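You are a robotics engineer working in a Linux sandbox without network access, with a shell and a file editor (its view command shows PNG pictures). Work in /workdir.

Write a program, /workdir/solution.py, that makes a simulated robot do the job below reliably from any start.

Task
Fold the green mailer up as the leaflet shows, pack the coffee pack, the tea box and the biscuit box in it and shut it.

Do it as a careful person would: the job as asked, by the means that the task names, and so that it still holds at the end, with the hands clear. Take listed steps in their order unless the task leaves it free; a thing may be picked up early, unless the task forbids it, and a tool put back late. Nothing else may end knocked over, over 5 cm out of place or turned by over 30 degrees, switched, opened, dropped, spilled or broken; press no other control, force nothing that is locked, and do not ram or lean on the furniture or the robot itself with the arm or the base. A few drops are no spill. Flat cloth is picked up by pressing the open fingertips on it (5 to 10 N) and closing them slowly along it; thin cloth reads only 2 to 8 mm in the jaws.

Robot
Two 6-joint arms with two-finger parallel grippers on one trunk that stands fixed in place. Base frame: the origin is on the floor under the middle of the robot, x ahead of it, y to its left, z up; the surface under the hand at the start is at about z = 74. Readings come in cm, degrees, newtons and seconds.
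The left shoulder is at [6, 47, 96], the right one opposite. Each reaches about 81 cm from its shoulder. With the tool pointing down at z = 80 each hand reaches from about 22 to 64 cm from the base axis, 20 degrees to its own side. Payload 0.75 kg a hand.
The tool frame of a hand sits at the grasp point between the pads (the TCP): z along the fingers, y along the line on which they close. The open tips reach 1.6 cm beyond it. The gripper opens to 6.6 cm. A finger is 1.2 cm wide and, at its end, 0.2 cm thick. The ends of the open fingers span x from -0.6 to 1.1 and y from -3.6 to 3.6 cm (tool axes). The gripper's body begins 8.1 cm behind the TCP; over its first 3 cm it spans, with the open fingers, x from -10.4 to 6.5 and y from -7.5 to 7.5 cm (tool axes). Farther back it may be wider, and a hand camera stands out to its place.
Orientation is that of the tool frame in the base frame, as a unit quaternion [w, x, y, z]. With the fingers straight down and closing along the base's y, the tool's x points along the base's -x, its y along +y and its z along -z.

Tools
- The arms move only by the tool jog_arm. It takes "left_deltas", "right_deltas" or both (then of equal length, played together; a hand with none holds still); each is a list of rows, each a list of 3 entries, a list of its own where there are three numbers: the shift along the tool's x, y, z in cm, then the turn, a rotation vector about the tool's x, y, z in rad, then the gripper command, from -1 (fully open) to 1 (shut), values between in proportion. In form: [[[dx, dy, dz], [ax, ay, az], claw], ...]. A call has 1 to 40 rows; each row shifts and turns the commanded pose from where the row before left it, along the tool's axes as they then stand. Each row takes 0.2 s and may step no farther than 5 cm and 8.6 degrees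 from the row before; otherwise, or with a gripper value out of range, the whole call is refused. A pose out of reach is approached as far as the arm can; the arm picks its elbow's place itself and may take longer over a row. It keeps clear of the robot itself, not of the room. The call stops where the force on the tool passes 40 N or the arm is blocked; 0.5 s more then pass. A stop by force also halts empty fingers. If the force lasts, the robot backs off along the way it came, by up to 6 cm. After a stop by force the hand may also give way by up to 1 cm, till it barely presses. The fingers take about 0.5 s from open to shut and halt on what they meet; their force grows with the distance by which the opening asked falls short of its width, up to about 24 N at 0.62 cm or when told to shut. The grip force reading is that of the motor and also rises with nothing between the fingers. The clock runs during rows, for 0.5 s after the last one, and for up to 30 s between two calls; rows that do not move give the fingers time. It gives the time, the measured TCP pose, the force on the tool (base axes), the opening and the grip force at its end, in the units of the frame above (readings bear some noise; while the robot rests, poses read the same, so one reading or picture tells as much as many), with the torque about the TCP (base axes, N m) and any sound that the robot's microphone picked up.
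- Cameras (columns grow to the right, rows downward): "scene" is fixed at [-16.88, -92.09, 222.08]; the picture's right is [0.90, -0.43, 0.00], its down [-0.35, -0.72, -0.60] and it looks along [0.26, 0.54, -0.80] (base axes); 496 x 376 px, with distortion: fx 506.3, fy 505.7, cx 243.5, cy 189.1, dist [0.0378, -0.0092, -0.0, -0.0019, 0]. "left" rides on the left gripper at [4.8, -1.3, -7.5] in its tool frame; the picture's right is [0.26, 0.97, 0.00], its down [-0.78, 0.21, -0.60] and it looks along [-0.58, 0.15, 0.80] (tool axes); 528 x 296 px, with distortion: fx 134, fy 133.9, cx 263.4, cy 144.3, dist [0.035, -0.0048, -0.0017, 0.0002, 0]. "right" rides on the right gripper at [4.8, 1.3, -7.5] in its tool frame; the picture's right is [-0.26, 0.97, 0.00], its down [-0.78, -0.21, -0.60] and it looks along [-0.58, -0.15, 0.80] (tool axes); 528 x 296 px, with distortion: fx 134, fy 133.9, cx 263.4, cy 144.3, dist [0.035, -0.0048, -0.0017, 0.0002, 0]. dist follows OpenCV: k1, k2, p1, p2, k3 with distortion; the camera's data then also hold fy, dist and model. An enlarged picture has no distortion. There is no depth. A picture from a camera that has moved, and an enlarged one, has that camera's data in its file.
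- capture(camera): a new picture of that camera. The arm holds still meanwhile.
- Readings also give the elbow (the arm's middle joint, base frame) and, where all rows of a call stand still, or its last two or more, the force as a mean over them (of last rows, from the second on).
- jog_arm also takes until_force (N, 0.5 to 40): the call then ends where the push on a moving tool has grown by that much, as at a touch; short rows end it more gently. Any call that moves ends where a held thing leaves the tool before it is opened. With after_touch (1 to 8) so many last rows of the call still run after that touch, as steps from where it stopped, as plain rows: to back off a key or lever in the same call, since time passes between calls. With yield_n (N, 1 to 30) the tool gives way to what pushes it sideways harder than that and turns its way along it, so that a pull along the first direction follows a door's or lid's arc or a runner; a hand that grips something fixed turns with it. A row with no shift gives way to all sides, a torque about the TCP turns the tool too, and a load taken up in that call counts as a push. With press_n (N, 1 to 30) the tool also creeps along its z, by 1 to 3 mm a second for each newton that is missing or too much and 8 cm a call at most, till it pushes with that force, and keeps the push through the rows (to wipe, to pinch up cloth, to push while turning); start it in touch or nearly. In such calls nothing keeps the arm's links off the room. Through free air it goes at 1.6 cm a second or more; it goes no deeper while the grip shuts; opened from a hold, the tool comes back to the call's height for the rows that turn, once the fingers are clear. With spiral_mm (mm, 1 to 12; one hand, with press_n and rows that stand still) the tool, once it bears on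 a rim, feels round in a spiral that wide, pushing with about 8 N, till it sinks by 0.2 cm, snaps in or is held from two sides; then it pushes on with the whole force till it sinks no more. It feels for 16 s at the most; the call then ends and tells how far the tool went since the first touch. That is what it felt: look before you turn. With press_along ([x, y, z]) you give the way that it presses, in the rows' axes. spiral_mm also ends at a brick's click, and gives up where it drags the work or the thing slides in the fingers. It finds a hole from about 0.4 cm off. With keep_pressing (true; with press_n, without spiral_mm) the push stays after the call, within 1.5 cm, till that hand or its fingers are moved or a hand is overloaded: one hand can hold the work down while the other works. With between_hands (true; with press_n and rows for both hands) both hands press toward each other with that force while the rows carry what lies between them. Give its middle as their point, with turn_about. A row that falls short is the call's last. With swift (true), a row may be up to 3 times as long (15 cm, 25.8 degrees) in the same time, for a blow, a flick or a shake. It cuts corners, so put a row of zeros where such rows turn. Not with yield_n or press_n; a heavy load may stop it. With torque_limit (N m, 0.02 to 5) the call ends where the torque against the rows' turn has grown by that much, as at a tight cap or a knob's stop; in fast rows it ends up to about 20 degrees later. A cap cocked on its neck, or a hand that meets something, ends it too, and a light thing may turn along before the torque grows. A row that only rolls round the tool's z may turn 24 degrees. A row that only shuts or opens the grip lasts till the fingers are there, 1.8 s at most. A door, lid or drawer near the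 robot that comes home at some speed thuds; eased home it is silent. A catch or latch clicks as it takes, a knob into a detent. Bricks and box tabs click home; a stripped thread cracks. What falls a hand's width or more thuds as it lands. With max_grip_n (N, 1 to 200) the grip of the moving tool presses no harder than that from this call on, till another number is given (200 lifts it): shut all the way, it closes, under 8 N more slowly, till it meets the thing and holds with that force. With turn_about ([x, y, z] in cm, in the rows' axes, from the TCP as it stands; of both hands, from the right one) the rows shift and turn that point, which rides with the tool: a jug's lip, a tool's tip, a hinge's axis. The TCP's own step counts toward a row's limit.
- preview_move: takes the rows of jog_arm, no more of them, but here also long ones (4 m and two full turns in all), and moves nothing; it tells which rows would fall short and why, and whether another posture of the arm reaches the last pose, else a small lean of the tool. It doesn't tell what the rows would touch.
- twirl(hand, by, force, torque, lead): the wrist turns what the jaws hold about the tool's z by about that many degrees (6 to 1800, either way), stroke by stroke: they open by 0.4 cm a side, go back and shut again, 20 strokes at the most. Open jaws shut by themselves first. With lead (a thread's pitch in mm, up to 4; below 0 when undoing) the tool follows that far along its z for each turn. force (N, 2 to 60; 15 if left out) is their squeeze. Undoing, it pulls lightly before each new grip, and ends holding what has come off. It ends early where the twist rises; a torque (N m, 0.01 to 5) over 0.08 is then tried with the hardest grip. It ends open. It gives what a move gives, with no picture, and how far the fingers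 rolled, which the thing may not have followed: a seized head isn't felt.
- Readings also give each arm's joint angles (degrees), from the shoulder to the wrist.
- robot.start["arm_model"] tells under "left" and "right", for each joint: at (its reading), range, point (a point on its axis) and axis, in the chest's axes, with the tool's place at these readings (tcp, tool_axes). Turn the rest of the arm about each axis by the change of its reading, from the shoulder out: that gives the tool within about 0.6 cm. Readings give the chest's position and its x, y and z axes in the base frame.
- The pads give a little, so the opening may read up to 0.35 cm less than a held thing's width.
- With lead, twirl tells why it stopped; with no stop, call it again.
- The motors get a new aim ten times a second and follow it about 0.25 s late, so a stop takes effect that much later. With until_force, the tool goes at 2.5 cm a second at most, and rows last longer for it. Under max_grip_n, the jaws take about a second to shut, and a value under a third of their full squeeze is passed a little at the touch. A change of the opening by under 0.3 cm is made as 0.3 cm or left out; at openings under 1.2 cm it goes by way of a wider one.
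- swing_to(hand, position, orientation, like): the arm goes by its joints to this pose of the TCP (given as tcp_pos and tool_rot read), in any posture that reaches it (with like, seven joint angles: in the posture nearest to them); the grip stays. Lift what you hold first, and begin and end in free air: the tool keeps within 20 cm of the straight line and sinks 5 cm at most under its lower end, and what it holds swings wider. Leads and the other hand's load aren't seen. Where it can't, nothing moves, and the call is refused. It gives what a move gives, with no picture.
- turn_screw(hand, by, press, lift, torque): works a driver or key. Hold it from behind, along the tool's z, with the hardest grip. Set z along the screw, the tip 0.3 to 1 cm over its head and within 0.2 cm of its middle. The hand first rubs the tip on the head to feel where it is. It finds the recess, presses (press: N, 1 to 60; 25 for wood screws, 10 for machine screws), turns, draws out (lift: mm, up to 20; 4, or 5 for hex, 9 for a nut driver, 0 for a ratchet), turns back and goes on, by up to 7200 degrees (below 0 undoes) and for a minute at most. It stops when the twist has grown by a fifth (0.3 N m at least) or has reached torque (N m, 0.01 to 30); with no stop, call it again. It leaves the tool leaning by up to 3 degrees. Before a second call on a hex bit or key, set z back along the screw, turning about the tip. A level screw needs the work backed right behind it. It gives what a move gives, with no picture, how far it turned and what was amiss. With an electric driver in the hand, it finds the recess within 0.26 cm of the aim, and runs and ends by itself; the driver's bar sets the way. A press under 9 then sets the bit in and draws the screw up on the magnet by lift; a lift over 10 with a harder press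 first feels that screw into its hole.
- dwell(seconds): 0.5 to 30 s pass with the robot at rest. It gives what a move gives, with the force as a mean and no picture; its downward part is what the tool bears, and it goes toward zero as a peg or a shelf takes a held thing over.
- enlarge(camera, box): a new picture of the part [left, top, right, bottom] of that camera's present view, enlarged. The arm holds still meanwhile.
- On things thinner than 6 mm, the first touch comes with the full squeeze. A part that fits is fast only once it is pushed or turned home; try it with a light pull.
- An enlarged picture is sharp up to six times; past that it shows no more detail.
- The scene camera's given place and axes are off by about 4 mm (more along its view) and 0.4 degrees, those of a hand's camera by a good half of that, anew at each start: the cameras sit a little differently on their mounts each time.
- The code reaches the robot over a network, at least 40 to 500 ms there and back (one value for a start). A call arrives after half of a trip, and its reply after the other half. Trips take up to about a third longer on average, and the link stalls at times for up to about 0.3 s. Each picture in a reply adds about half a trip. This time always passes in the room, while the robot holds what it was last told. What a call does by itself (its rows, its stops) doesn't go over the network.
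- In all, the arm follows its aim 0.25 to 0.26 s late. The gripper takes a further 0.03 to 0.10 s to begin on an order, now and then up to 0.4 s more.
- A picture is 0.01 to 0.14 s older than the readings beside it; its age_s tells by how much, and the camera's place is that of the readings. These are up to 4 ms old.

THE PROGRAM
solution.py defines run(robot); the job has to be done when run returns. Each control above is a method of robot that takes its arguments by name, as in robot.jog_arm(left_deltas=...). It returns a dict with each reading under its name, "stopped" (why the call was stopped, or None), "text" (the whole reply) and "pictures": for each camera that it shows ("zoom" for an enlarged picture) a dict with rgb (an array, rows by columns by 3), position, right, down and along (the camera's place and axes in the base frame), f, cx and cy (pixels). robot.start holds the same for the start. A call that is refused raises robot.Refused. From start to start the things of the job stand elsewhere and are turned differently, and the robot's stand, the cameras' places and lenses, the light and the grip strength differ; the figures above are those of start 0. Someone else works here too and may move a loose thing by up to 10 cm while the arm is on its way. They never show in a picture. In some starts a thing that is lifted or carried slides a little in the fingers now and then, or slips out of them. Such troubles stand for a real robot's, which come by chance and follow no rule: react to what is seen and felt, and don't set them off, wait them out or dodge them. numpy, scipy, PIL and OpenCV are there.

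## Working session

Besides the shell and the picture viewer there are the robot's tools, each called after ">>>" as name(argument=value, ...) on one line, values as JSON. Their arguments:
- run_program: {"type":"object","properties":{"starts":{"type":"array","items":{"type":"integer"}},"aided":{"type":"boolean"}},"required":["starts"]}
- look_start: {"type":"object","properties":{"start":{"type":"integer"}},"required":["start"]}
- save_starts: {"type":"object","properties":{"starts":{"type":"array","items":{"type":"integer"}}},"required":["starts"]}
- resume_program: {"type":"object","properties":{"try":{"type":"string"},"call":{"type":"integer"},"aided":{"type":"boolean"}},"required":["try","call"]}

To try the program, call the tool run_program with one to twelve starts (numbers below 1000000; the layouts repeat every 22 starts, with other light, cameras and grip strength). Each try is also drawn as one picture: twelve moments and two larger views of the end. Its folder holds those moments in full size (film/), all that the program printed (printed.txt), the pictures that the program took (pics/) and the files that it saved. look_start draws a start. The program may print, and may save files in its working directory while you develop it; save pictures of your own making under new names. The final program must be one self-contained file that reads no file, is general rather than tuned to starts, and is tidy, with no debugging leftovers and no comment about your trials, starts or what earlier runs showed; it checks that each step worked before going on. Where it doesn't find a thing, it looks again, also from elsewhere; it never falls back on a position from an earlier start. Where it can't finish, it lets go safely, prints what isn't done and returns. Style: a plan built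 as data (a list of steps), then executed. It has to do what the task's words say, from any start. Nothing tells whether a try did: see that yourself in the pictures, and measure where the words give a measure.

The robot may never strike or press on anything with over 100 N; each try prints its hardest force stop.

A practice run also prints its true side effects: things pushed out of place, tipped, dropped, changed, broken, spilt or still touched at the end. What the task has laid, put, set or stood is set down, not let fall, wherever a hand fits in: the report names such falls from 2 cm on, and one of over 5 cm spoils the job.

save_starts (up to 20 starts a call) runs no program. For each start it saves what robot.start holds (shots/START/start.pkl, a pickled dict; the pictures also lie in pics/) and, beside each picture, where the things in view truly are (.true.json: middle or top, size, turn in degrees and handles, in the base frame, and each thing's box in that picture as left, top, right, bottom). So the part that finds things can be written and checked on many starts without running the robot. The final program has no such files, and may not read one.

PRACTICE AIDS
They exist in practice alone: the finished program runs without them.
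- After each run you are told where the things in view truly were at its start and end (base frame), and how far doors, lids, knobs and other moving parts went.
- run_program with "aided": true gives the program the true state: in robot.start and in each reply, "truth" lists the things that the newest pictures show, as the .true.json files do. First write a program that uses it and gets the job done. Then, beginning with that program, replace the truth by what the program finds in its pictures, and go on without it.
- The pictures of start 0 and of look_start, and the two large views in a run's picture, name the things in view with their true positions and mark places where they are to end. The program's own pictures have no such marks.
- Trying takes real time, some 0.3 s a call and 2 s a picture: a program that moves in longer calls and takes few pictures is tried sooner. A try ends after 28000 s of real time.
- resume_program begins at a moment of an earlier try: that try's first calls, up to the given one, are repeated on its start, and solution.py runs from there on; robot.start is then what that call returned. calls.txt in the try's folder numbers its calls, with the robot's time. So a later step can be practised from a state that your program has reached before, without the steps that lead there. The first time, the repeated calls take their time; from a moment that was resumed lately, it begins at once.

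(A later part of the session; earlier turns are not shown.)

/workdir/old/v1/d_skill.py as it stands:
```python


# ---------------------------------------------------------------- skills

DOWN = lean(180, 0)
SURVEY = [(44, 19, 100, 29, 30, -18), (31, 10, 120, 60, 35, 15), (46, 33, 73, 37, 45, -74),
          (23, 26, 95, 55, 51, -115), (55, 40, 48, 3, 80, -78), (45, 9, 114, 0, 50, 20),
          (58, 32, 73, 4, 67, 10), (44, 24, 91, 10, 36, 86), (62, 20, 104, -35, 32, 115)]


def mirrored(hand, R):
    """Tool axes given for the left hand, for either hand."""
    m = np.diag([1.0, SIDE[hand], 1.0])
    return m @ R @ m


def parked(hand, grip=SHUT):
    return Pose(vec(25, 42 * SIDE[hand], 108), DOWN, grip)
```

```bash
cd /workdir && cat src/d_skill.py src/e_fold.py
```

```text
# ---------------------------------------------------------------- looking and getting about

# Joint angles from which a hand's camera sees the middle of the table in many different ways.
SURVEY = [(44, 19, 100, 29, 30, -18), (31, 10, 120, 60, 35, 15), (46, 33, 73, 37, 45, -74),
          (23, 26, 95, 55, 51, -115), (55, 40, 48, 3, 80, -78), (45, 9, 114, 0, 50, 20),
          (58, 32, 73, 4, 67, 10), (44, 24, 91, 10, 36, 86), (62, 20, 104, -35, 32, 115)]
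# From where a hand looks at the mailer, first and when in doubt: v and w of its fingertips, and its lean.
VANTAGES = [[(19, 21, 18), (29, 15, 52)], [(27, 29, 30)]]
LOOKOUTS = [(25, 42, 108), (44, 36, 104), (33, 20, 108)]


def lookout(hand, number=0):
    """A pose high over the hand's own side of the table; the first is where it waits."""
    return Pose(vec(*LOOKOUTS[number]) * (1, SIDE[hand], 1), DOWN, SHUT)


class Cell:
    """The robot, with what it has seen of the things on the table."""

    def __init__(self, robot):
        self.rig = Rig(robot)
        self.box = self.seen = None  # the mailer as it should be by now, and as it was last seen
        self.locked = set()  # folds that can no longer move
        self.goods = {}
        self.holder = None  # the hand that has hold of the front wall
        self.load = {}  # for a hand that carries one of the goods, that good's name and corners in the tool frame
        self.scene, self.scene_errors = View(robot.start['pictures']['scene']), np.zeros(6)

    def note(self, folds):
        self.box = self.box.but(folds)

    def clearance(self, hand, q, grip):
        """How much room an arm would have at these joint angles."""
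        rig, other = self.rig, OTHER[hand]
        points, carried = arm_points(rig.arms[hand], q, grip), None
        if hand in self.load:
            (p, R), (carried, corners) = rig.arms[hand].true_pose(q), self.load[hand]
            points = np.vstack([points, p + corners @ R.T])
        things = [self.box] * bool(self.box) + [g for g in self.goods.values() if g.name != carried and not g.base]
        return min(room_distance(points).min(), *(thing.distance(points).min() for thing in things),
                   cdist(points, arm_points(rig.arms[other], rig.joints(other), rig.grip[other])).min() - 2)

    def route(self, hand, end, grip):
        """The plainest way by joint angles that keeps clear of everything, or else the one with most room."""
        arm, start = self.rig.arms[hand], self.rig.goal[hand]

        def raised(q, by):
            p, R = arm.true_pose(q)
            higher = arm.joints_for(p + by * Z, R, q)
            return q if higher is None else higher

        def room(route):
            legs = [np.linspace(a, b, int(np.abs(b - a).max() / 4) + 2)[1:] for a, b in zip([start] + route, route)]
            return min(self.clearance(hand, q, grip) for q in np.vstack(legs))

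        enough = min(3.3, self.clearance(hand, start, grip), self.clearance(hand, end, grip)) - 0.3
        tried = []
        for via in ([], [self.rig.solve(hand, lookout(hand))]):
            for first, last in ((0, 0), (3, 3), (7, 0), (0, 7), (7, 7), (15, 15)):
                route = [raised(start, first)] * (first > 0) + via + [raised(end, last)] * (last > 0) + [end]
                tried.append((room(route), route))
                if tried[-1][0] >= enough:
                    return route
        return max(tried, key=lambda found: found[0])[1]

    def travel(self, hand, pose, bend=0):
        """Takes a hand through free air to a pose."""
        rig = self.rig
        end = rig.solve(hand, pose, bend=bend)
        if np.abs(end - rig.goal[hand]).max() > 0.1 or pose.grip != rig.grip[hand]:
            rig.steer({hand: self.route(hand, end, pose.grip)}, {hand: pose.grip}, carrying=hand in self.load)
        if hand in rig.astray or np.abs(rig.joints(hand) - end).max() > 6:
            rig.swing(hand, end)

    def park(self, *hands):
        for hand in hands:
            self.travel(hand, lookout(hand))

    def picture(self, hand):
        picture = self.rig.call('capture', camera=hand)['pictures'][hand]
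        return View(picture, self.rig.arms[hand], self.rig.joints(hand))

    def overview(self):
        return View(self.rig.call('capture', camera='scene')['pictures']['scene']).correct(self.scene_errors)

    def close_up(self):
        """The scene camera's enlarged picture of the mailer."""
        pixels, size = self.scene.project(np.vstack(self.box.faces())), self.scene.rgb.shape[1::-1]
        corners = np.clip([pixels.min(0) - 22, pixels.max(0) + 22], 0, size)
        reply = self.rig.call('enlarge', camera='scene', box=np.int32(corners).ravel().tolist())
        return View(reply['pictures']['zoom']).correct(self.scene_errors)

    def survey(self):
        """Finds the blank and the goods, and learns the errors of the arms and cameras from the blank."""
        rig, views, self.box = self.rig, [], None
        for hand in HANDS:
            rig.arms[hand].errors = np.zeros(17)
            rig.swing(hand, rig.solve(hand, lookout(hand)))
        rig.move({hand: lookout(hand) for hand in HANDS}, rest=3)
        for hand in HANDS:
            for q in [*SURVEY, rig.goal[hand]]:
                rig.steer({hand: [vec(*q)]}, {hand: SHUT})
                rig.learn(hand)
                views.append(self.picture(hand))
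        scene = self.overview()
        blank = search([scene] + views[::5], Mailer((0, 0, 0)),
                       np.arange(16, 52, 2), np.arange(-20, 25, 2), np.arange(-180, 180, 5))
        blank = calibrate(rig.arms, views, blank)
        if np.sort([likeness([view], blank) for view in views])[3] < 0.85:
            raise Trouble('the pictures of the blank do not agree')
        self.box = blank
        self.scene_errors = calibrate_scene(self.close_up(), blank)
        for name in SIZES:
            self.find(name, [scene.correct(self.scene_errors)] + views[4::5])
        self.seen = blank

    def vantage(self, hand, v, w, leaning):
        u = 9 if self.box.folds['back wall'] < 45 else 0
        return self.box.pose((u, v * SIDE[hand], w), mirrored(hand, lean(90, leaning, -90)))

    def look(self, perhaps=None):
        """Finds where the mailer lies and how it is folded, with more pictures if it is not as expected.

        Its folds may lie anywhere between the expected ones and those given, or else those last seen."""
        hands, views = [hand for hand in HANDS if hand != self.holder], []
        other = self.seen.but(perhaps or {})
        for stands, enough in zip(VANTAGES, (0.92, 0.8)):
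            for hand, stand in product(hands, stands):
                self.travel(hand, self.vantage(hand, *stand))
                views.append(self.picture(hand))
            views.append(self.close_up())
            box = fit_mailer(views, self.box, other, self.locked)
            if likeness(views, box) < 0.92:
                near = [at + np.arange(-8, 9) * step for at, step in zip(self.box.place, (1.6, 1.6, 5))]
                moved = search(views, self.box, *near)
                moved = fit_mailer(views, moved, other.at(moved.place), self.locked)
                box = max(box, moved, key=lambda guess: likeness(views, guess))
            if likeness(views, box) > enough:
                self.box = self.seen = box
                return
        raise Trouble('the mailer is not to be seen clearly')

    def approach(self, hand, pose, bend=0):
        """Travels to a pose at the mailer and checks that it still lies there."""
        self.travel(hand, pose, bend)
        if 0 < likeness([self.picture(hand)], self.box) < 0.7:
            raise Trouble('the mailer has moved')

    def in_box(self, place):
        return bool(self.locked) and (np.abs(self.box.local(vec(*place[:2], TABLE)))[:2] < (6, 9.5)).all()

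    def recognise(self, name, views, near=None):
        """Searches pictures for one of the goods; None if it is not in them. From close by, one on its side is told too."""
        length, width, height = SIZES[name]
        area = (np.arange(18, 66, 2), np.arange(-58, 59, 2)) if near is None else near[:2, None] + np.arange(-12, 13)
        places = [search(views, Good(name, (0, 0, 0)), *area, np.arange(0, 180, 20)).place]
        sizes, good, least = [(length, width, height)], None, 0.5
        if near is not None:
            places, sizes, least = [near] + places, sizes + [(length, height, width)], 0.65
        for size, place in product(sizes, places):
            guess = fit_good(views, Good(name, place, CARD * self.in_box(place), size))
            if likeness(views, guess) > least:
                good, least = guess, likeness(views, guess) + 0.04
        return good

    def find(self, name, views=()):
        """Searches the whole table for one of the goods, from one lookout after another."""
        good = views and self.recognise(name, views)
        for number in range(len(LOOKOUTS)):
            if not good:
                for hand in HANDS:
                    self.travel(hand, lookout(hand, number))
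                good = self.recognise(name, [*map(self.picture, HANDS), self.overview()])
        if not good:
            raise Trouble(f'the {name} is nowhere to be seen')
        self.goods[name] = good

    def inspect(self, hand, name, over):
        """Looks at one of the goods from a pose over it, or on the table from beside that, where it does not glare.

        Tells whether it was seen there; if not, it is searched for."""
        rig, good, views = self.rig, self.goods[name], []
        stands = [shifted(over, over.R @ by) for by in ([0 * X] if good.base else [9 * Y, -9 * Y, 9 * X])]
        for stand in stands:
            if len(views) < 2 and rig.arms[hand].has_play(stand):
                if good.base or self.clearance(hand, rig.solve(hand, stand), stand.grip) > 2:
                    self.travel(hand, stand)
                    views.append(self.picture(hand))
        seen = views and self.recognise(name, views, good.place)
        if seen:
            self.goods[name] = seen
        else:
            self.find(name)
        return bool(seen)


# ---------------------------------------------------------------- holding and moving the mailer

class Handler(Cell):
    """Holds the mailer down, or by its front wall, and shifts it over the table."""

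    def lies_at(self, place, within):
        return (np.abs(self.box.place - place) < within).all()

    def press_down(self, hand, spot, axes, force, grip=SHUT, check=False):
        def at(w, down=0):
            return self.box.pose((*spot, w), axes, grip, push=(0, 0, -down))

        (self.approach if check else self.travel)(hand, at(8))
        self.rig.move({hand: [at(1.5), at(0.35), at(0.35, force)]}, step=2, rest=1)

    def lift_off(self, hand, by=10):
        pose = self.rig.target(hand)
        self.rig.move({hand: [pose, shifted(pose, by * Z)]})

    def slide(self, places, way_in, axes, down=0):
        """Sets a fingertip of each hand against the mailer and pushes it through places.

        way_in lists the left fingertip's points in the box frame; axes gives a hand's tool axes in that frame."""
        def at(box, hand, point, force=0):
            return box.pose(vec(*point) * (1, SIDE[hand], 1), axes(box, hand), push=(0, 0, -force))

        rig, boxes = self.rig, [self.box]
        for hand in HANDS:
            self.approach(hand, at(self.box, hand, way_in[0]))
        for place in places:
            boxes += boxes[-1].on_the_way(place, 4)
        rig.move({h: [at(self.box, h, point) for point in way_in[1:]] for h in HANDS}, step=1.5, rest=1)
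        rig.move({h: [at(box, h, way_in[-1], down) for box in boxes] for h in HANDS}, step=1, turn_step=3, rest=1)
        self.box = boxes[-1]
        rig.move({h: [at(self.box, h, point) for point in way_in[::-1]] for h in HANDS}, step=2)

    def lay_blank(self, place):
        """Steers the flat blank by the notches between its back ears and its wings."""
        def axes(box, hand):
            x, y, _ = self.rig.arms[hand].shoulder - box.point(13, 12 * SIDE[hand], 0)
            return box.R.T @ lean(np.degrees(np.arctan2(y, x)), np.interp(np.hypot(x, y), [46, 72], [0, 45]))

        nearer = np.r_[min(self.box.place[0], place[0]), self.box.place[1:]]
        self.slide([nearer, place], [(13.4, 13.9, 8), (13.4, 13.9, 0.8), (13.3, 13.5, 0.05), (12.95, 11.8, 0.05)],
                   axes, down=2)

    def push_blank(self, place):
        """Pushes the blank outward by the corners between its front ears and its side walls."""
        self.slide([place], [(-8.2, 18, 8), (-8.2, 18, 0.8), (-8, 17.6, 0.05), (-6.9, 16.3, 0.05)],
                   lambda box, hand: turn(Y, 12) @ mirrored(hand, lean(90, 25, -90)), down=2)

    def draw_near(self, place):
        """Draws the box toward the robot by its back wall."""
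        start = np.r_[self.box.point(-1.5, 0, 0)[:2], self.box.place[2]]
        self.slide([start, place], [(10, 17, 11), (9.8, 13.5, 2.8), (9.8, 8.5, 2.8), (9.1, 8.5, 2.8)],
                   lambda box, hand: mirrored(hand, lean(97, 50, 15)))

    def clamp_pose(self, hand, gap=0, angle=90, down=0, box=None):
        height = 4.3 if any(good.base for good in self.goods.values()) else 3.6
        point = vec(-6.15 - height * cos(angle), 4 * SIDE[hand], CARD / 2 + height * sin(angle))
        axes = turn(Y, angle - 90) @ mirrored(hand, lean(90, 30, 180))
        return (box or self.box).pose(point, axes, grip_for(gap), push=(0, 0, -down))

    def clamp(self, hand, place=None):
        """Has a hand hold the front wall upright, and carries the mailer by it to a place."""
        rig, fresh = self.rig, self.holder != hand
        if fresh:
            self.unclamp()
            self.park(OTHER[hand])
            angle = (self.box.folds['front wall'] + 90) / 2
            self.approach(hand, backed(self.clamp_pose(hand, 3.5, angle), 9))
            rig.move({hand: self.clamp_pose(hand, 3.5, angle)}, step=1.5, rest=1)
            self.holder = hand
            rig.move({hand: [self.clamp_pose(hand, 2, (angle + 90) / 2), self.clamp_pose(hand, 1), self.clamp_pose(hand)]},
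                     step=0.5, rest=4, max_grip_n=200)
            self.note({'front wall': 90})
        if place is not None and not self.lies_at(place, (1.5, 1.5, 4)):
            self.park(OTHER[hand])
            boxes, fresh = self.box.on_the_way(place, 4), True
            rig.move({hand: [self.clamp_pose(hand, box=box) for box in boxes]}, step=1.5, turn_step=3, rest=1)
            self.box = boxes[-1]
        if fresh:
            rig.move({hand: self.clamp_pose(hand, down=6)})
            self.look()
            if np.linalg.norm(self.clamp_pose(hand).p - rig.pose(hand).p) > 2:
                self.unclamp()
                raise Trouble('the front wall is not in the jaws')

    def tip_back(self, angle):
        """Tips the clamped tray about the foot of its back wall, which lifts its flat sides off the table."""
        pose, foot, R = self.clamp_pose(self.holder), self.box.point(6.15, 0, 0), turn(self.box.R @ Y, angle)
        self.rig.move({self.holder: Pose(foot + R @ (pose.p - foot), R @ pose.R, pose.grip)}, step=1, turn_step=4, rest=1)
        if not angle:
            self.rig.move({self.holder: self.clamp_pose(self.holder, down=6)})

    def unclamp(self):
        hand, self.holder = self.holder, None
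        if hand:
            angle = 90 if self.locked else 84
            self.rig.move({hand: self.rig.target(hand)})
            self.rig.move({hand: self.rig.target(hand)._replace(grip=grip_for(3.5))}, rest=3)
            self.rig.move({hand: [self.clamp_pose(hand, 3.5, angle), backed(self.clamp_pose(hand, 3.5, angle), 9)]}, step=2)
            self.park(hand)

    def carry_to(self, place):
        self.clamp(self.holder or 'left', place)
        self.unclamp()


# ---------------------------------------------------------------- folding the tray

# For an ear's fold: how the wrist leans toward u and v, and the tool's roll, for the left hand.
EAR_WRISTS = {
    'front': np.array([(-20, -3, 12, 105), (60, -5, 17, 105), (100, -8, 16, 90), (130, -4, 14, 90), (160, -2, 14, 90)]),
    'back': np.array([(-60, -17, 55, -35), (-20, -16, 54, -30), (30, -16, 53, -18), (100, -15, 53, 0),
                      (130, -19, 51, 13), (160, -28, 48, 25)]),
}


def span(first, last, step):
    """Even steps from first to last, without the first."""
    return np.linspace(first, last, int(abs(last - first) / step) + 2)[1:]


class Folder(Handler):
    """Folds the blank into a tray. Card springs back, so each crease is bent well past its angle."""

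    def lift_wing(self):
        """Turns the right wing up a little by pressing a fingertip against its edge, so that a finger gets under the lid."""
        def at(angle, radius=5.47, inward=0.0, upward=0.0):
            along, across = Z * sin(angle) - Y * cos(angle), Z * cos(angle) + Y * sin(angle)
            point = vec(19.8, -9.18, CARD / 2) + along * radius - across * 0.1
            return self.box.pose(point, lean(-90, 22, 90), OPEN, -1, upward * across - inward * along)

        rig, force, outside = self.rig, 12, 6.4
        self.press_down('left', (19.8, 5), lean(90, 20), 20, check=True)
        self.travel('right', shifted(at(0, outside), 6 * Z))
        rig.move({'right': [shifted(at(0, outside), Z), at(0, outside), at(0, outside, upward=-2)]}, step=1.5, rest=1)
        rig.move({'right': at(0, upward=-2)}, step=0.3)
        rig.move({'right': at(0, inward=force, upward=-2)}, rest=2)
        rig.move({'right': [at(0, inward=force, upward=up) for up in (-1.5, -1, -0.5, 0, 0.5)]})
        for first, last in ((0, 7), (7, 15), (15, 45)):
            angles = np.linspace(first, last, 8)[1:]
            rig.move({'right': [at(a, inward=force, upward=min(1 + a / 4, force / 4)) for a in angles]}, rest=2)
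        rig.move({'right': [at(45), at(45, 7), shifted(at(0, 7.5), 6 * Z)]}, step=1.5)
        self.lift_off('left')

    def fork(self, angle, v=-10, crease=6.15):
        """The open right hand with one finger under the lid, which is turned up about a crease."""
        point = vec(crease, 0, CARD / 2) + turn(-Y, angle) @ vec(19.35 - crease, v, 0.1)
        return self.box.pose(point, lean(-90, 58, np.interp(angle, [15, 90], [90, 0])), OPEN, -1)

    def get_under_lid(self):
        """Slides a finger in under the right wing; gives the angle at which it meets the lid."""
        u, _, w = self.box.spot('lid', 19.35, 0)
        start = np.clip(np.degrees(np.arctan2(w, u - 6.15)) - 10, 0, 80)
        self.travel('right', shifted(self.fork(start, -17), 5 * Z))
        self.rig.move({'right': [shifted(self.fork(start, -16), Z), self.fork(start, -16)]}, rest=1)
        self.rig.move({'right': self.fork(start)}, step=1, rest=1)
        return start

    def bend_front_wall(self):
        """Holds the front wall down and lifts the rest of the blank, so that this wall stays ajar."""
        rig = self.rig
        self.press_down('left', (-7.6, 3), turn(Y, 12) @ lean(90, 25), 22, check=True)
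        self.get_under_lid()
        rig.move({'right': [self.fork(angle, crease=-6.15) for angle in span(0, 42, 6)]}, step=2, rest=1)
        rig.wait(5)
        rig.move({'right': [self.fork(angle, crease=-6.15) for angle in span(42, 0, 6)]}, step=2, rest=1)
        rig.move({'right': [self.fork(0, -17), shifted(self.fork(0, -18), 5 * Z)]}, step=1.5)
        self.lift_off('left')

    def raise_back_wall(self):
        """Swings the lid over with the open right hand, then presses the back wall's crease with the left."""
        rig, box, fork, hinge = self.rig, self.box, self.fork, vec(6.15, 0, CARD / 2)

        def thumb(angle, force=0, v=3):
            point = hinge + turn(-Y, angle) @ vec(5.2, v, -np.interp(angle, [92, 120], [1, 0.2]))
            return box.pose(point, tilt(30, 30, 20), push=(0, 0, -force))

        def swing(first, last):
            rig.move({'right': [fork(angle) for angle in span(first, last, 8)]}, rest=1)
            self.note({'back wall': last, 'lid': 0})

        self.press_down('left', (-2.5, 6), lean(90, 30), 20, check=True)
        swing(self.get_under_lid(), 92)
        rig.wait(6)
        swing(92, 45)
        self.lift_off('left')
        self.press_down('left', (3, 19.5), lean(90, 40), 20)
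        swing(45, 134)
        self.lift_off('left', 12)
        self.travel('left', shifted(thumb(134), 8 * Z))
        rig.move({'left': [shifted(thumb(134), Z), thumb(134), thumb(138, 8)]}, step=1.5, rest=1)
        rig.move({'right': [fork(134, -19), shifted(fork(134, -22), 4 * Z)]})
        self.press_down('right', (3, -19.5), lean(-90, 40), 20)
        rig.move({'left': [thumb(145, 20), thumb(150, 30)]}, step=0.5, rest=1)
        rig.wait(18)
        rig.move({'left': [*map(thumb, (150, 135, 120, 105, 92, 85)), shifted(thumb(85, v=14), 6 * Z)]}, step=1)
        self.lift_off('right')

    def raise_front_wall(self):
        def at(angle, radius=5.0):
            v, behind = np.interp(angle, [50, 110], [7.5, 2.8]), np.interp(angle, [0, 10, 90, 100], [-0.1, 0.1, 0.1, 0.2])
            point = vec(-6.15, v, CARD / 2) + turn(Y, angle) @ vec(-radius, 0, -behind)
            return self.box.pose(point, lean(180, 22, -90), np.interp(angle, [10, 40], [OPEN, 0]), 1)

        rig = self.rig
        self.press_down('left', (2.4, 13.5), lean(90, 45), 26, -0.3, check=True)
        self.travel('right', shifted(at(0, 7.5), 6 * Z))
        rig.move({'right': at(0, 7.5)}, step=1.5)
        rig.move({'right': [at(0, 6), at(10, 5.7), at(25, 5.4), at(40, 5.2), *map(at, span(40, 140, 12))]}, step=0.7, rest=1)
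        rig.wait(10)
        rig.move({'right': [*map(at, (120, 100, 72)), shifted(at(72), 8 * Z)]})
        self.lift_off('left')

    def fold_ear(self, hand, end, top, place):
        """Sweeps an ear round into the tray with a fingertip."""
        self.clamp(OTHER[hand], place)
        rig, box, side, way = self.rig, self.box, SIDE[hand], 1 if end == 'back' else -1
        wall = box.folds[end + ' wall']
        up, inward = vec(way * cos(wall), 0, sin(wall)), vec(-way * sin(wall), 0, cos(wall))

        def at(angle):
            height, radius, gap = 3.2, 4.6, 0.8
            if end == 'back':
                height = np.interp(angle, [0, 50], [2, height])
                radius = np.interp(angle, [-70, -30, 20], [7, 5, radius])
                gap = np.interp(angle, [-70, -30], [0, gap])
            along, across = side * Y * cos(angle) + inward * sin(angle), inward * cos(angle) - side * Y * sin(angle)
            point = vec(way * 6.15, side * 10, CARD / 2) + up * height + along * radius - across * gap
            keys = EAR_WRISTS[end]
            return box.pose(point, mirrored(hand, tilt(*(np.interp(angle, keys[:, 0], k) for k in keys.T[1:]))))

        start = min(box.folds[f'{hand} {end} ear'] - 25, 20)
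        self.travel(hand, shifted(backed(at(start), 4), 4 * Z))
        rig.move({hand: [backed(at(start), 4), at(start), *map(at, span(start, top, 10))]}, step=1.5, rest=1)
        rig.wait(10)
        rig.move({hand: [*map(at, span(top, 80, 10)), shifted(at(80), 7 * Z)]}, step=1.5)

    def curl_side(self, hand, place):
        """Gets a finger under a side and leads it over the ears, so that its creases keep a curl."""
        self.clamp(OTHER[hand], place)
        rig, side = self.rig, SIDE[hand]

        def at(v, w, u=-2, leaning=22, grip=0):
            axes = mirrored(hand, turn(Y, -10) @ lean(90, leaning, -90))
            return self.box.pose((u, side * v, w), axes, grip, side)

        def scoop(v, w):
            return at(v, w, -2.5, 40, OPEN)

        self.travel(hand, scoop(24.8, 7))
        rig.move({hand: scoop(24.8, 0.4)}, step=1.5)
        self.tip_back(16)
        rig.move({hand: scoop(21.8, 0.4)}, step=0.7, rest=1)
        self.tip_back(0)
        over = [(8.5, 10), (6.2, 8.8), (5.2, 6.4), (5.5, 5)]
        way = [(21, 2, -1.5, 33, -0.7), (19.5, 4.4, -1, 25, -0.3), (16, 7, -1), (12, 9.3, -1.5), *over]
        rig.move({hand: [at(*p) for p in way]}, step=1.2, rest=1)
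        rig.wait(6)
        rig.move({hand: [at(*p) for p in over[::-1] + [(12, 11), (15, 14)]]}, step=1.5)

    def roll_side(self, hand, place):
        """Takes the curled side between the jaws, closes it round the ears and presses its tabs into the floor."""
        self.clamp(OTHER[hand], place)
        rig, side = self.rig, SIDE[hand]

        def jaws(outer_v, outer_w, inner_v, inner_w, down=0):
            across = vec(outer_v - inner_v, inner_w - outer_w)
            axes = mirrored(hand, turn(Y, -12) @ lean(90, np.degrees(np.arctan2(across[1], across[0])), -90))
            grip = grip_for(np.linalg.norm(across) - 0.2)
            return self.box.pose((-2.3, side * outer_v, outer_w), axes, grip, side, (0, 0, -down))

        def thumb(w, force=0):
            return self.box.pose((-2, side * 9.7, w), mirrored(hand, turn(Y, -15) @ lean(90, 0, 180)), push=(0, 0, -force))

        self.travel(hand, jaws(18, 12, 14, 17.5))
        rig.move({hand: [jaws(18, 5, 14, 10.5), jaws(16, 3.5, 12, 9), jaws(10.7, 3.5, 6.7, 9)]}, step=2)
        closing = [(3.5, 7.6, 7.6, 2), (3.5, 8.0, 6.1, 6), (3.2, 8.3, 5.1, 8), (2.6, 8.2, 3.8, 8), (1.9, 8.1, 2.2, 6),
                   (1.6, 8.6, 1.6, 4)]
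        rig.move({hand: [jaws(10.7, *rest) for rest in closing]}, step=0.5, turn_step=3, rest=1, max_grip_n=200)
        shut = jaws(10.1, 1.6, 9.9, 1.6)
        rig.move({hand: shut}, rest=4)
        rig.move({hand: shut}, rest=2, max_grip_n=10)
        rig.move({hand: shut._replace(push=-26 * Z)}, rest=4)
        rig.move({hand: shut})
        rig.move({hand: shut._replace(grip=grip_for(3))}, rest=3, max_grip_n=200)
        rig.move({hand: [jaws(11.6, 1.6, 8.4, 1.6), jaws(11.6, 10, 8.4, 10)]})
        self.note({hand + panel: 90 for panel in (' outer wall', ' inner wall')})
        self.travel(hand, thumb(11))
        rig.move({hand: thumb(8)}, rest=1)
        for force in (10, 25):
            rig.move({hand: thumb(6.7, force)}, step=0.5, rest=3)
        rig.move({hand: [thumb(6.7), thumb(12)]})

    def on_lid(self, angle, along, v, inward):
        return self.box.but({'lid': angle}).spot('lid', 12.45 + along, v, inward)

    def lean_lid_back(self):
        """Bends the lid back, out of the way of the hands."""
        def at(angle):
            return self.box.pose(self.on_lid(angle, 11, 5, 0.3), tilt(-45, 20, -90))

        self.clamp('right')
        start = self.box.folds['lid'] + 15
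        self.travel('left', backed(at(start), 6))
        self.rig.move({'left': [at(start), *map(at, span(start, -60, 15))]}, step=2, rest=1)
        self.rig.wait(8)
        self.rig.move({'left': [at(-30), at(0), at(15)]}, step=2)
```

```bash
cd /workdir && cat src/f_pack.py src/g_plan.py src/dev.py
```

```text
# ---------------------------------------------------------------- the goods

PACKING_AXES = tilt(-10, 0, 180)
PACKED_U = 0.6  # leaves room for the flap behind the front wall
PACKED_EDGE = 8.6  # leaves room for the wings along the side walls


def own_hand(thing):
    return 'left' if thing.place[1] > 0 else 'right'


class Packer(Folder):
    """Picks the goods up and sets them down."""

    def grasp_for(self, name, depth, orientations):
        """The hand, and the tool axes in the good's frame, that take it most squarely with room to spare."""
        good = self.goods[name]
        hand, choices = own_hand(good), []
        arm = self.rig.arms[hand]
        for axes, way in product(orientations, (good, good.at(good.place + (0, 0, 180)))):
            pose = way.pose((0, 0, good.size[2] - depth), axes, OPEN)
            if arm.has_play(pose) and arm.has_play(shifted(pose, 8 * Z)):
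                q = self.rig.solve(hand, pose)
                body = arm_points(arm, q, OPEN)
                room = room_distance(body[body[:, 2] > TABLE + 4]).min()
                choices.append((min(room, 1.5) - np.abs(axes[:2, 2]) @ (0.5, 2.5) - abs(q[5] + 20) / 2000, way, axes))
        if not choices:
            raise Trouble(f'the {name} is out of reach')
        _, self.goods[name], axes = max(choices, key=lambda choice: choice[0])
        return hand, axes

    def pick(self, name, depth, orientations):
        """Takes one of the goods by its long sides; gives the hand and a function for the pose that sets it at a place."""
        def at(place, base, grip=SHUT):
            return good.at(place, base).pose((0, 0, good.size[2] - depth), axes, grip)

        rig = self.rig
        for _ in range(4):
            (hand, axes), good = self.grasp_for(name, depth, orientations), self.goods[name]
            self.park(OTHER[hand])
            if self.inspect(hand, name, at(good.place, good.base + 9, OPEN)):
                (hand, axes), good = self.grasp_for(name, depth, orientations), self.goods[name]
                self.travel(hand, at(good.place, good.base + (8 if good.base else 5), OPEN))
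                self.goods[name] = self.recognise(name, [self.picture(hand)], good.place) or good
                if np.linalg.norm(self.goods[name].origin - good.origin) < 2:
                    break
        else:
            raise Trouble(f'the {name} keeps moving')
        self.goods[name] = good
        rig.move({hand: at(good.place, good.base, OPEN)}, step=1, rest=1)
        if rig.pose(hand).p[2] - rig.target(hand).p[2] > 0.5 * depth:
            self.lift_off(hand)
            raise Trouble(f'a finger has come down on the {name}')
        grasp = at(good.place, good.base)
        rig.move({hand: grasp}, rest=6, max_grip_n=20)
        if abs(rig.gap(hand) - good.size[1]) > 0.7:
            raise Trouble(f'the {name} is not in the jaws')
        self.load[hand] = name, (good.corners() - grasp.p) @ grasp.R
        rig.move({hand: at(good.place, 8.3 if good.base else 1.5)}, step=1.5, carrying=True)
        return hand, at

    def set_down(self, hand, at, place, base, play):
        """Lowers the good that a hand carries, opens by play and rises."""
        rig, good = self.rig, self.goods[self.load[hand][0]]
        if rig.gap(hand) < good.size[1] - 0.7:
            raise Trouble(f'the {good.name} has slipped out')
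        rig.move({hand: [at(place, base + 1.2), at(place, base - 0.1)]}, step=1.2, rest=1, carrying=True)
        grip = grip_for(good.size[1] + play)
        rig.move({hand: at(place, base - 0.1, grip)}, rest=3, max_grip_n=200)
        del self.load[hand]
        self.goods[good.name] = good.at(place, base)
        rig.move({hand: [at(place, base + 3, grip), at(place, base + 11, grip)]}, step=1.5, rest=1)
        self.inspect(hand, good.name, at(place, base + 11, OPEN))

    def is_aside(self, name):
        corners = self.goods[name].corners()
        return np.abs(corners[:, 1]).min() > 34.5 and corners[:, 0].min() > 23

    def free_spots(self, good, hand):
        """Places at a hand's side of the table, the nearest one that the other goods leave free first."""
        others = [other for other in self.goods.values() if other.name != good.name]

        def cost(place):
            corners = good.at(place).corners()
            room = min(other.distance(np.linspace(corners, corners[::-1], 5).reshape(-1, 3)).min() for other in others)
            turned = abs((place[2] - good.place[2] + 180) % 360 - 180)
            return np.hypot(*(place - good.place)[:2]) + 20 * max(4 - room, 0) + turned / 100

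        return sorted(np.array(list(product(range(30, 54, 2), (39, 43, 48), (0, 180)))) * (1, SIDE[hand], 1), key=cost)

    def set_aside(self, name):
        """Moves one of the goods out of the room that the folding takes."""
        hand, at = self.pick(name, 1.9, [tilt(*by) for by in product((0, 15, -15), (0, 10, -10, 18, -18))])
        place = next(p for p in self.free_spots(self.goods[name], hand) if self.rig.arms[hand].has_play(at(p, 0)))
        self.travel(hand, at(place, 1.5))
        self.set_down(hand, at, place, 0, 1.4)

    def packed_corners(self, name):
        return self.box.local(self.goods[name].corners())

    def is_packed(self, name):
        return bool(self.goods[name].base) and (np.abs(self.packed_corners(name))[:, :2] < (6.2, 9.7)).all()

    def pack(self, name, depth, v=None):
        """Sets one of the goods into the box, at v or else between the others."""
        def in_base(across):
            return np.r_[self.box.point(PACKED_U, across, 0)[:2], self.box.place[2]]

        if v is None:
            edges = [self.packed_corners(other)[:, 1] for other in self.goods if other != name]
            v = np.mean([edge[np.abs(edge).argmin()] for edge in edges])
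        hand, at = self.pick(name, depth, [PACKING_AXES])
        if not self.goods[name].base:
            beside = in_base(19 * SIDE[hand])
            self.travel(hand, at(beside, 1.5))
            self.rig.move({hand: at(beside, 8.3)}, carrying=True)
        self.rig.move({hand: at(in_base(v), 8.3)}, rest=1, carrying=True)
        self.set_down(hand, at, in_base(v), CARD, 0.35)

    def is_shoved(self, name):
        return np.abs(self.packed_corners(name)[:, 1]).max() > PACKED_EDGE - 0.35

    def shove(self, name):
        """Pushes a packed good up to its side wall, with the hand from across the box."""
        u, v, _ = self.box.local(self.goods[name].origin)
        side, half = np.sign(v), self.goods[name].size[1] / 2
        hand, end = 'right' if side > 0 else 'left', PACKED_EDGE - half

        def at(middle, w):
            return self.box.pose((u, side * (middle - half - 0.6), w), mirrored(hand, tilt(-6, 10, 90)), grip_for(3.5))

        self.park(OTHER[hand])
        self.approach(hand, at(abs(v) - 1.2, 13))
        self.rig.move({hand: at(abs(v) - 1.2, 1.4)}, step=2)
        self.rig.move({hand: at(end, 1.4)}, step=0.5, rest=1)
        self.rig.move({hand: [at(end - 1, 1.4), at(end - 1, 13)]}, rest=1)
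        self.inspect(hand, name, at(end - 1, 13)._replace(grip=OPEN))


# ---------------------------------------------------------------- shutting the box

class Job(Packer):
    """Shuts the packed box, and gets the hands free when something has gone wrong."""

    def crease_flap(self):
        """Slides the open jaws over the flap from its side and bends it."""
        self.clamp('right')
        rig, lid, start = self.rig, self.box.folds['lid'], self.box.folds['flap']

        def at(angle, gap=0.7, v=7):
            box = self.box.but({'lid': lid + angle / 15, 'flap': angle})
            return box.pose(box.spot('flap', 27.42, v), box.axes('flap') @ lean(90, 90, -90), grip_for(gap))

        self.travel('left', at(start, 6.6, 19))
        rig.move({'left': at(start, 6.6)}, step=2, rest=1)
        for gap in (1.3, 0.7):
            rig.move({'left': at(start, gap)}, rest=3)
        rig.move({'left': [*map(at, span(start, 120, 17))]}, rest=1)
        rig.wait(3)
        rig.move({'left': [*map(at, span(120, 55, 17))]})
        rig.move({'left': at(55, 3.3)}, rest=2)
        rig.move({'left': at(55, 3.3, 20)})
        self.unclamp()

    def fold_wings(self, place):
        """Holds the lid by both wings, creases it, and lowers it with the wings folded in.

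        On the way the box is slid out to a place where the wrists have room behind the wings."""
        rig, folds = self.rig, self.box.folds

        def at(hand, lid, wing, gap=0, down=0, box=None):
            box, panel = (box or self.box).but({'lid': lid, hand + ' wing': wing}), hand + ' wing'
            axes = box.axes(panel) @ mirrored(hand, lean(49, 90, -90))
            return box.pose(box.spot(panel, 19.95, 12.38 * SIDE[hand]), axes, grip_for(gap), push=(0, 0, -down))

        def found(hand, gap):
            return at(hand, folds['lid'], folds[hand + ' wing'], gap)

        def both(way, down, **pace):
            rig.move({h: [at(h, lid, wing, down=down) for lid, wing in way] for h in HANDS}, rest=1, **pace)

        for hand in HANDS:
            self.approach(hand, backed(found(hand, 6.6), 7), bend=-1)
        for gap in (6.6, 1.3):
            rig.move({h: found(h, gap) for h in HANDS}, step=2, rest=3)
        rig.move({h: found(h, 0) for h in HANDS}, rest=4, max_grip_n=12)
        start = min(folds['lid'], 8)
        both([(start, np.mean([folds[h + ' wing'] for h in HANDS]) / 2), (start, -5), (0, -5)], 2)
        boxes = self.box.on_the_way(place, 5)
        rig.move({h: [at(h, lid, -5, down=4, box=box) for lid, box in zip((14, 28, 42, 56, 70), boxes)] for h in HANDS},
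                 step=2, rest=1)
        self.box = boxes[-1]
        rig.wait(10)
        both([(50, 0), (30, 0), (8, 0)], 2)
        both([(8, wing) for wing in span(0, 92, 16)], 1, turn_step=2.5)
        both([(lid, 92) for lid in span(8, 39, 8)], 2)
        rig.wait(4)
        both([(39, 90)], 0)
        rig.move({h: at(h, 39, 90, 2.2) for h in HANDS}, rest=6, max_grip_n=200)
        out = {h: backed(at(h, 39, 90, 2.2), 5.3) for h in HANDS}
        rig.move(out, step=1, rest=1)
        rig.move({h: [shifted(out[h], vec(0, 6 * SIDE[h], 0)), shifted(out[h], vec(2, 12 * SIDE[h], 8))] for h in HANDS}, step=2)

    def tuck_flap(self):
        """Leads the flap in behind the front wall, while the right hand backs the box."""
        rig, box = self.rig, self.box
        lid, flap = box.folds['lid'], box.folds['flap']

        def finger(lid, flap, gap=0.25):
            point = box.but({'lid': lid, 'flap': flap}).spot('flap', 27.72, -2, -gap)
            axes = turn(Y, -np.interp(lid, [55, 62, 71], [16, 22, 28])) @ lean(90, 14)
            return box.pose(point, axes, grip_for(4.5), -1)

        def backstop(u, w=4.2):
            return box.pose((u, -1.5, w), turn(Y, 20) @ lean(-90, 20, 90), grip_for(5))

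        self.approach('right', backstop(10, 16))
        self.travel('left', finger(lid, flap, 7))
        rig.move({'right': [backstop(8.5), backstop(7)]}, step=1.5)
        way = [(lid, flap), (lid + 2, max(flap, 75)), (max(lid + 5, 52), 100), (max(lid + 7, 56), 114)]
        rig.move({'left': [finger(*angles) for angles in way]}, step=1, rest=1)
        rig.move({'left': [finger(61, 117), finger(66, 116), finger(71, 112)]}, step=0.7, rest=1)
        rig.move({'left': [finger(71, 108, 1), backed(finger(71, 108, 1), 8)]})
        rig.move({'right': [backstop(8.5), backstop(10, 16)]})

    def press_lid(self):
        def at(angle, gap=0.25, force=0):
            return self.box.pose(self.on_lid(angle, 10, 0, -gap), tilt(-10, 12, 180), push=(0, 0, -force))

        start = self.box.folds['lid']
        self.park('right')
        self.approach('left', at(start - 2, 4))
        self.rig.move({'left': [at(start), *map(at, span(start, 90, 7)), at(90, force=7)]}, step=0.7, rest=2)
        self.rig.wait(15)
        self.rig.move({'left': [at(90), at(90, 8)]}, step=1)

    def let_go(self):
        """Frees each hand that is at work; a good that is still held is first put back on the table."""
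        rig = self.rig
        for hand, (name, _) in list(self.load.items()):
            try:
                if rig.gap(hand) > 2:
                    self.put_back(hand, self.goods[name])
            finally:
                del self.load[hand]
        for hand in HANDS:
            if hand != self.holder and self.clearance(hand, rig.joints(hand), rig.grip[hand]) < 3:
                pose = rig.pose(hand)._replace(grip=min(rig.grip[hand], grip_for(rig.gap(hand) + 1.5)))
                rig.move({hand: pose}, rest=3, max_grip_n=200)
                rig.move({hand: [backed(pose, 5), shifted(backed(pose, 8), 3 * Z)]}, step=1.5)

    def put_back(self, hand, good):
        pose, corners = self.rig.pose(hand), self.load[hand][1]
        under = pose.p[2] - (pose.p + corners @ pose.R.T)[:, 2].min()
        x, y, _ = self.free_spots(good, hand)[0]
        self.rig.move({hand: pose._replace(p=vec(*pose.p[:2], TABLE + under + 8.5))}, carrying=True)
        self.travel(hand, pose._replace(p=vec(x, y, TABLE + under + 4)))
        self.rig.move({hand: pose._replace(p=vec(x, y, TABLE + under))}, step=1.2, rest=1, carrying=True)
        self.goods[good.name] = good.at((x, y, 0), 0)


# ---------------------------------------------------------------- the plan

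# act(job) does a step and done(job) tells whether it is done. folds are the angles at which the
# creases should then come to rest; the mailer is looked at afterwards unless they are None.
# needs names an earlier step that must still hold; locks are the folds that the step fixes for good.
Step = namedtuple('Step', 'name act done folds needs locks', defaults=[None, None, ()])
TRIES = 6


def do(skill, *args):
    return lambda job: skill(job, *args)


def folded(least):
    return lambda job: all(job.box.folds[name] >= angle for name, angle in least.items())


def either(*checks):
    return lambda job: any(check(job) for check in checks)


def ear_steps(hand, place):
    return [Step(f'fold the {hand} {end} ear in', do(Job.fold_ear, hand, end, top, place),
                 folded({f'{hand} {end} ear': 62}), {f'{hand} {end} ear': rest})
            for end, top, rest in (('back', 158, 85), ('front', 152, 92))]


def side_steps(hand, place):
    outer, inner = hand + ' outer wall', hand + ' inner wall'
    upright = dict.fromkeys([outer, inner, hand + ' front ear', hand + ' back ear', 'front wall', 'back wall'], 90)
    return [Step(f'curl the {hand} side', do(Job.curl_side, hand, place), folded({outer: 35, inner: 15}),
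                 {outer: 50, inner: 31}),
            Step(f'roll and lock the {hand} side', do(Job.roll_side, hand, place), folded({outer: 80, inner: 68}),
                 upright, f'curl the {hand} side', upright)]


def packing_steps(name, depth, v):
    return [Step(f'pack the {name}', do(Job.pack, name, depth, v), do(Job.is_packed, name)),
            Step(f'push the {name} to its wall', do(Job.shove, name), do(Job.is_shoved, name))]


def make_plan():
    near, far, middle, outmost, closing = (31, -2, 0), (43.5, -2, 0), (40, 0, 0), (51.5, 0, 0), (37, -3, -5)
    facing = {'left': (42, -2, -12), 'right': (42, -2, 12)}
    wings_in = {'lid': 27, 'left wing': 72, 'right wing': 72}
    return [
        Step('find the blank and the goods', Job.survey, lambda job: job.seen is not None),
        *(Step(f'set the {name} aside', do(Job.set_aside, name), do(Job.is_aside, name)) for name in SIZES),
        Step('lay the blank straight', do(Job.lay_blank, near), do(Job.lies_at, near, (1.5, 2, 5)), {}),
        Step('lift the right wing', Job.lift_wing, either(folded({'right wing': 7}), folded({'back wall': 10})),
             {'right wing': 16}),
        Step('bend the front wall', Job.bend_front_wall, folded({'front wall': 9}), {'front wall': 18}, 'lift the right wing'),
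        Step('raise the back wall', Job.raise_back_wall, folded({'back wall': 68}),
             {'back wall': 86, 'lid': 3, 'left back ear': -35, 'right back ear': -35}, 'lift the right wing'),
        Step('push the blank outward', do(Job.push_blank, far), do(Job.lies_at, np.add(far, (2, 0, 0)), (4, 5, 10)), {}),
        Step('raise the front wall', Job.raise_front_wall, folded({'front wall': 58}), {'front wall': 76}),
        *ear_steps('right', facing['right']),
        *ear_steps('left', facing['left']),
        *side_steps('left', facing['left']),
        Step('lean the lid back', Job.lean_lid_back, lambda job: job.box.folds['lid'] < -15, {'lid': -30}),
        *side_steps('right', facing['right']),
        Step('set the tray straight', do(Job.carry_to, middle),
             lambda job: not job.holder and job.lies_at(middle, (2.5, 2.5, 6)), {}),
        *packing_steps('tea box', 2.0, 3.4),
        *packing_steps('biscuit box', 1.8, -3.5),
        Step('pack the coffee pack', do(Job.pack, 'coffee pack', 1.4), do(Job.is_packed, 'coffee pack')),
        Step('crease the flap', Job.crease_flap, folded({'flap': 40}), {'flap': 54}),
        Step('fold the wings in', do(Job.fold_wings, outmost), folded(wings_in),
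             {'lid': 37, 'left wing': 86, 'right wing': 86}),
        Step('draw the box near', do(Job.draw_near, closing), lambda job: job.box.place[0] < 41, {}),
        Step('tuck the flap in', Job.tuck_flap, folded({'lid': 58, 'flap': 85}), {'lid': 67, 'flap': 108},
             'fold the wings in'),
        Step('press the lid shut', Job.press_lid, folded({'lid': 85, 'flap': 80}), {'lid': 89, 'flap': 91},
             'tuck the flap in'),
    ]


def attempt(name, *actions):
    """Does things in turn, up to the first that gets into trouble; tells whether all went well."""
    try:
        for action in actions:
            action()
    except Trouble as trouble:
        print(f'{name}: {trouble}')
        return False
    return True


def perform(job, step):
    """Tries a step once, and looks at what came of it."""
    if not attempt(step.name, lambda: step.act(job)):
        attempt('letting go', job.let_go)
        seen = not job.seen or attempt('looking', lambda: job.look(step.folds))
    else:
        seen = step.folds is None or attempt('looking', lambda: job.note(step.folds), job.look)
    if not seen:
        job.box = job.seen


def execute(job, plan):
    """Works through the plan; gives the steps that are left undone."""
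    names, tries, i = [step.name for step in plan], Counter(), 0
    while i < len(plan):
        step = plan[i]
        if step.done(job):
            job.locked.update(step.locks)
            if step.locks:
                job.note(step.locks)
            i += 1
        elif tries[i] == TRIES:
            break
        elif step.needs and not plan[names.index(step.needs)].done(job):
            tries[i] += 1
            i = names.index(step.needs)
        else:
            tries[i] += 1
            perform(job, step)
    return plan[i:]


def run(robot):
    job = Job(robot)
    undone = execute(job, make_plan())
    attempt('clearing the hands', job.unclamp, lambda: job.park(*HANDS))
    print('Not done: ' + '; '.join(step.name for step in undone) if undone else 'The mailer is folded, packed and shut.')


import pickle, os, traceback, time
np.set_printoptions(precision=2,suppress=True,linewidth=200)
_log=open('log.txt','w')
def print(*a):
    _log.write(' '.join(str(v) for v in a).replace("'",'')+'\n'); _log.flush()
ABBR={'green mailer '+k:k for k in PANELS}
for _s in HANDS: ABBR[f'green mailer {_s} lid wing']=_s+' wing'
ABBR['green mailer tuck flap']='flap'
def short(n): return ''.join(w[0] for w in n.split()).upper() if ' ' in n else n.upper()
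class DEV: n=0; truth={}; fresh=set(); off=np.zeros(3); resume=None; stop=None; said={}; t0=time.time(); pics=0; verbose=0; job=None
def note_truth(r):
    for t in r.get('truth') or []: DEV.truth[t['name']]=t; DEV.fresh.add(t['name'])
_call=Rig.call
def call(s,name,**a):
    DEV.n+=1; r=_call(s,name,**a); note_truth(r); DEV.pics+=name in('capture','enlarge')
    extra=[l for l in r['text'].split('\n') if not l.startswith(('time:','left_','right_','chest','stop')) and 'joints allow' not in l]
    if r.get('stopped'): print('   STOP',DEV.n,r['stopped'][:80])
    if extra and name in('jog_arm','swing_to','dwell'): print('   TEXT',DEV.n,str(extra)[:200])
    if name=='jog_arm' and not r.get('stopped') and DEV.job and DEV.job.box:
        for h in HANDS:
            if h+'_deltas' in a:
                d=s.pose(h).p-s.target(h).p
                if np.linalg.norm(d)>(0 if DEV.verbose else 1.0) and not getattr(DEV,'spy',0): print(f'   off #{DEV.n}',h[0],'tip',DEV.job.box.local(s.tip(h)),'d',d@DEV.job.box.R,'F',(vec(*r[h+'_ft_force'])@DEV.job.box.R).round(),'gap',s.gap(h))
    if getattr(DEV,'spy',0) and name in('jog_arm','dwell','swing_to'):
        n=DEV.n; call(s,'capture',camera='scene'); [call(s,'capture',camera=h) for h in getattr(DEV,'eyes',())]; T={ABBR[k]:t['now'] for k,t in DEV.truth.items() if 'now' in t and k in ABBR}; S=DEV.__dict__.get('spied',{}); DEV.spied=S
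        o=' '.join(f'{short(k)}={v:.0f}' for k,v in T.items() if abs(v-S.get(k,0))>=getattr(DEV,'fine',2)); S.update({k:v for k,v in T.items() if abs(v-S.get(k,0))>=getattr(DEV,'fine',2)})
        hs=[h for h in HANDS if h+'_deltas' in a]; B=DEV.job.box; t=DEV.truth['green mailer']
        print(f'    #{n}',name[:3],*[f"{h[0]} {B.local(s.tip(h)).round(1)} d{((s.pose(h).p-s.target(h).p)@B.R).round(1)} F{(vec(*r[h+'_ft_force'])@B.R).round()} g{s.gap(h)}" for h in hs],'|',o,'M',(true_place()+DEV.off-B.place).round(1),t['tilt'] or '')
    return r
Rig.call=call
_move=Rig.move
def move(s,paths,*a,**k):
    paths={h:[w] if isinstance(w,Pose) else list(w) for h,w in paths.items()}
    if not(getattr(DEV,'spy',0) and getattr(DEV,'split',0)): return _move(s,paths,*a,**k)
    for i in range(max(map(len,paths.values()))): _move(s,{h:w[min(i,len(w)-1)] for h,w in paths.items()},*a,**k)
Rig.move=move
_vinit=View.__init__
def vinit(s,*a): _vinit(s,*a); s.n=DEV.n; s.pic={k:a[0].get(k) for k in ('rgb','f','cx','cy','position','right','down','along','fy','dist') if k in a[0]}
View.__init__=vinit
class Pk(pickle.Pickler):
    def persistent_id(s,o):
        if isinstance(o,type) and globals().get(o.__name__) is o: return o.__name__
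        if o is getattr(DEV,'robot',DEV): return '#robot'
class Unpk(pickle.Unpickler):
    def persistent_load(s,k): return getattr(DEV,'robot',None) if k=='#robot' else globals()[k]
def dump(o,f):
    with open(f,'wb') as fh: Pk(fh).dump(o)
def load(f): return Unpk(open(f,'rb')).load()
def true_folds():
    T={ABBR[n]:t['now'] for n,t in DEV.truth.items() if 'now' in t and n in ABBR}
    for h in HANDS: T[h+' inner wall']=(T.get(h+' inner wall',0)+T.pop(h+' wall top',0))/2
    return T
def true_place(name='green mailer'):
    t=DEV.truth[name]; return vec(*t['centre'][:2],t['yaw']+90)
def meta(views): return [(v.n,v.arm and v.arm.name,v.camera,v.pic,v.q) for v in views]
_fit=fit_mailer
_look=Cell.look
def look(s,*a):
    DEV.spy=0; DEV.fresh=set(); DEV.looking=(s.holder,s.box,s.seen); _look(s,*a)
Cell.look=look
def fit_mailer(views,expected,before,fixed):
    T=true_folds(); fresh={ABBR.get(n) for n in DEV.fresh}; o=''
    if getattr(DEV,'cheat',0): m=Mailer(true_place()+DEV.off,{n:T[n] if n in fresh and n not in fixed else expected.folds[n] for n in FOLDS})
    else: m=_fit(views,expected,before,fixed)
    L=[round(likeness([v],m),2) for v in views]
    for n in FOLDS:
        a,b=m.folds[n],T.get(n,0) if DEV.truth else m.folds[n]
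        if abs(b-DEV.said.get(n,0))>4 or abs(a-b)>5 and n in fresh:
            o+=f" {short(n)}={a:.0f}"+((f"/{b:.0f}"*int(abs(a-b)>2) if n in fresh else f"/({b:.0f})")+'!'*int(abs(a-b)>10 and n in fresh) if DEV.truth else ''); DEV.said[n]=b
    e=f" err {(m.place-true_place()-DEV.off+180)%360-180}"*(not getattr(DEV,'cheat',0))+(f" TILT {DEV.truth['green mailer']['tilt']}" if DEV.truth['green mailer']['tilt'] else '') if DEV.truth else ''
    print(f'   look #{DEV.n}',m.place.round(1),e,[float(l) for l in L],o)
    dump(dict(step=DEV.step,holder=DEV.job.holder,goods=[(g.name,g.place,g.base) for g in DEV.job.goods.values()],views=meta(views),expected=(expected.place,expected.folds),before=(before.place,before.folds),seen=(DEV.job.seen.place,DEV.job.seen.folds),fixed=set(fixed),fit=(m.place,m.folds),truth=(true_place()+DEV.off,T,fresh) if DEV.truth else None),f'look_{DEV.n:03}.pkl')
    return m
_cal=calibrate
def calibrate(arms,views,blank):
    m=_cal(arms,views,blank)
    if DEV.truth: DEV.off=(m.place-true_place()+180)%360-180
    print('   cal',blank.place,m.place,'off',DEV.off,np.sort([likeness([v],m) for v in views])[[0,1,3,10]],[arms[h].errors[:6] for h in HANDS]); return m
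_like=likeness
_rec=Cell.recognise
def recognise(s,name,views,near=None):
    g=_rec(s,name,views,near); e=''
    if g and name in DEV.truth:
        e=g.place-true_place(name)-DEV.off; e[2]=(e[2]+90)%180-90; e=f"err {e}"+(f" TILT {DEV.truth[name]['tilt']}" if DEV.truth[name]['tilt'] else '')
    print(f'   good #{DEV.n}',name[:3],len(views),g and (g.place.round(1) if not g.base else f'in {s.box.local(g.origin)[:2]} {(g.place[2]-s.box.place[2]+90)%180-90:.0f}'),g and round(likeness(views,g),2),e,'SIDE'*int(bool(g and g.size[1]<4)))
    dump(dict(name=name,views=meta(views),near=near,box=(s.box.place,s.box.folds),locked=set(s.locked),truth=true_place(name)+DEV.off if name in DEV.truth else None),f'good_{DEV.n:03}_{name[:3]}.pkl')
    return g
Cell.recognise=recognise
_route=Cell.route
def route(s,hand,end,grip):
    r=_route(s,hand,end,grip); st=s.rig.goal[hand]
    c=[s.clearance(hand,q,grip) for a,b in zip([st]+r,r) for q in np.linspace(a,b,int(np.abs(b-a).max()/4)+2)]
    if min(c)<min(1.5,c[0]-.4,c[-1]-.4) or DEV.verbose>1: print(f'   route #{DEV.n}',hand,len(r),f'{c[0]:.1f} {min(c):.1f} {c[-1]:.1f}',end.round())
    return r
Cell.route=route
_perform=perform
class Halt(Exception): pass
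def perform(job,step):
    DEV.step=step.name
    DEV.spy=any(step.name.startswith(n) for n in getattr(DEV,'watch',()))
    if DEV.stop and step.name.startswith(DEV.stop): raise Halt
    now,job.rig.now=job.rig.now,None
    dump((job,step.name,{k:getattr(DEV,k) for k in('n','truth','off','said')}),f'state_{DEV.n:03}.pkl'); job.rig.now=now
    print(f"[{DEV.n}] {step.name}  t={now['time']:.0f}"); _perform(job,step)
def run(robot):
    DEV.robot=robot; plan=make_plan()
    try:
        if DEV.resume:
            def when(f):
                n=int(f[-7:-4]); return float([l for l in open(os.path.dirname(f)+'/calls.txt') if l.split()[0]==str(n)][0].split()[1])
            f,opts=min(DEV.resume,key=lambda r:abs(when(r[0])-robot.start['time'])); exec(opts,globals()); plan=make_plan(); print('from',f[-28:])
            job,name,d=load(f); job.rig.now=robot.start
            for k,v in d.items(): setattr(DEV,k,v)
            plan=plan[[s.name for s in plan].index(getattr(DEV,'first',name)):]
            plan=[s._replace(needs=s.needs if s.needs in [t.name for t in plan] else None) for s in plan]
        else: job=Job(robot)
        DEV.job=job; note_truth(robot.start)
        undone=execute(job,plan)
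        DEV.spy=0
        if not DEV.resume: attempt('clearing the hands',job.unclamp,lambda:job.park(*HANDS))
        print('UNDONE',undone[0].name) if undone else print('ALL DONE')
        job.close_up()
    except Halt: pass
    except Exception: print(traceback.format_exc()[-1200:])
    print(f'calls {DEV.n} pics {DEV.pics} real {time.time()-DEV.t0:.0f} cpu {time.process_time():.0f}')
```

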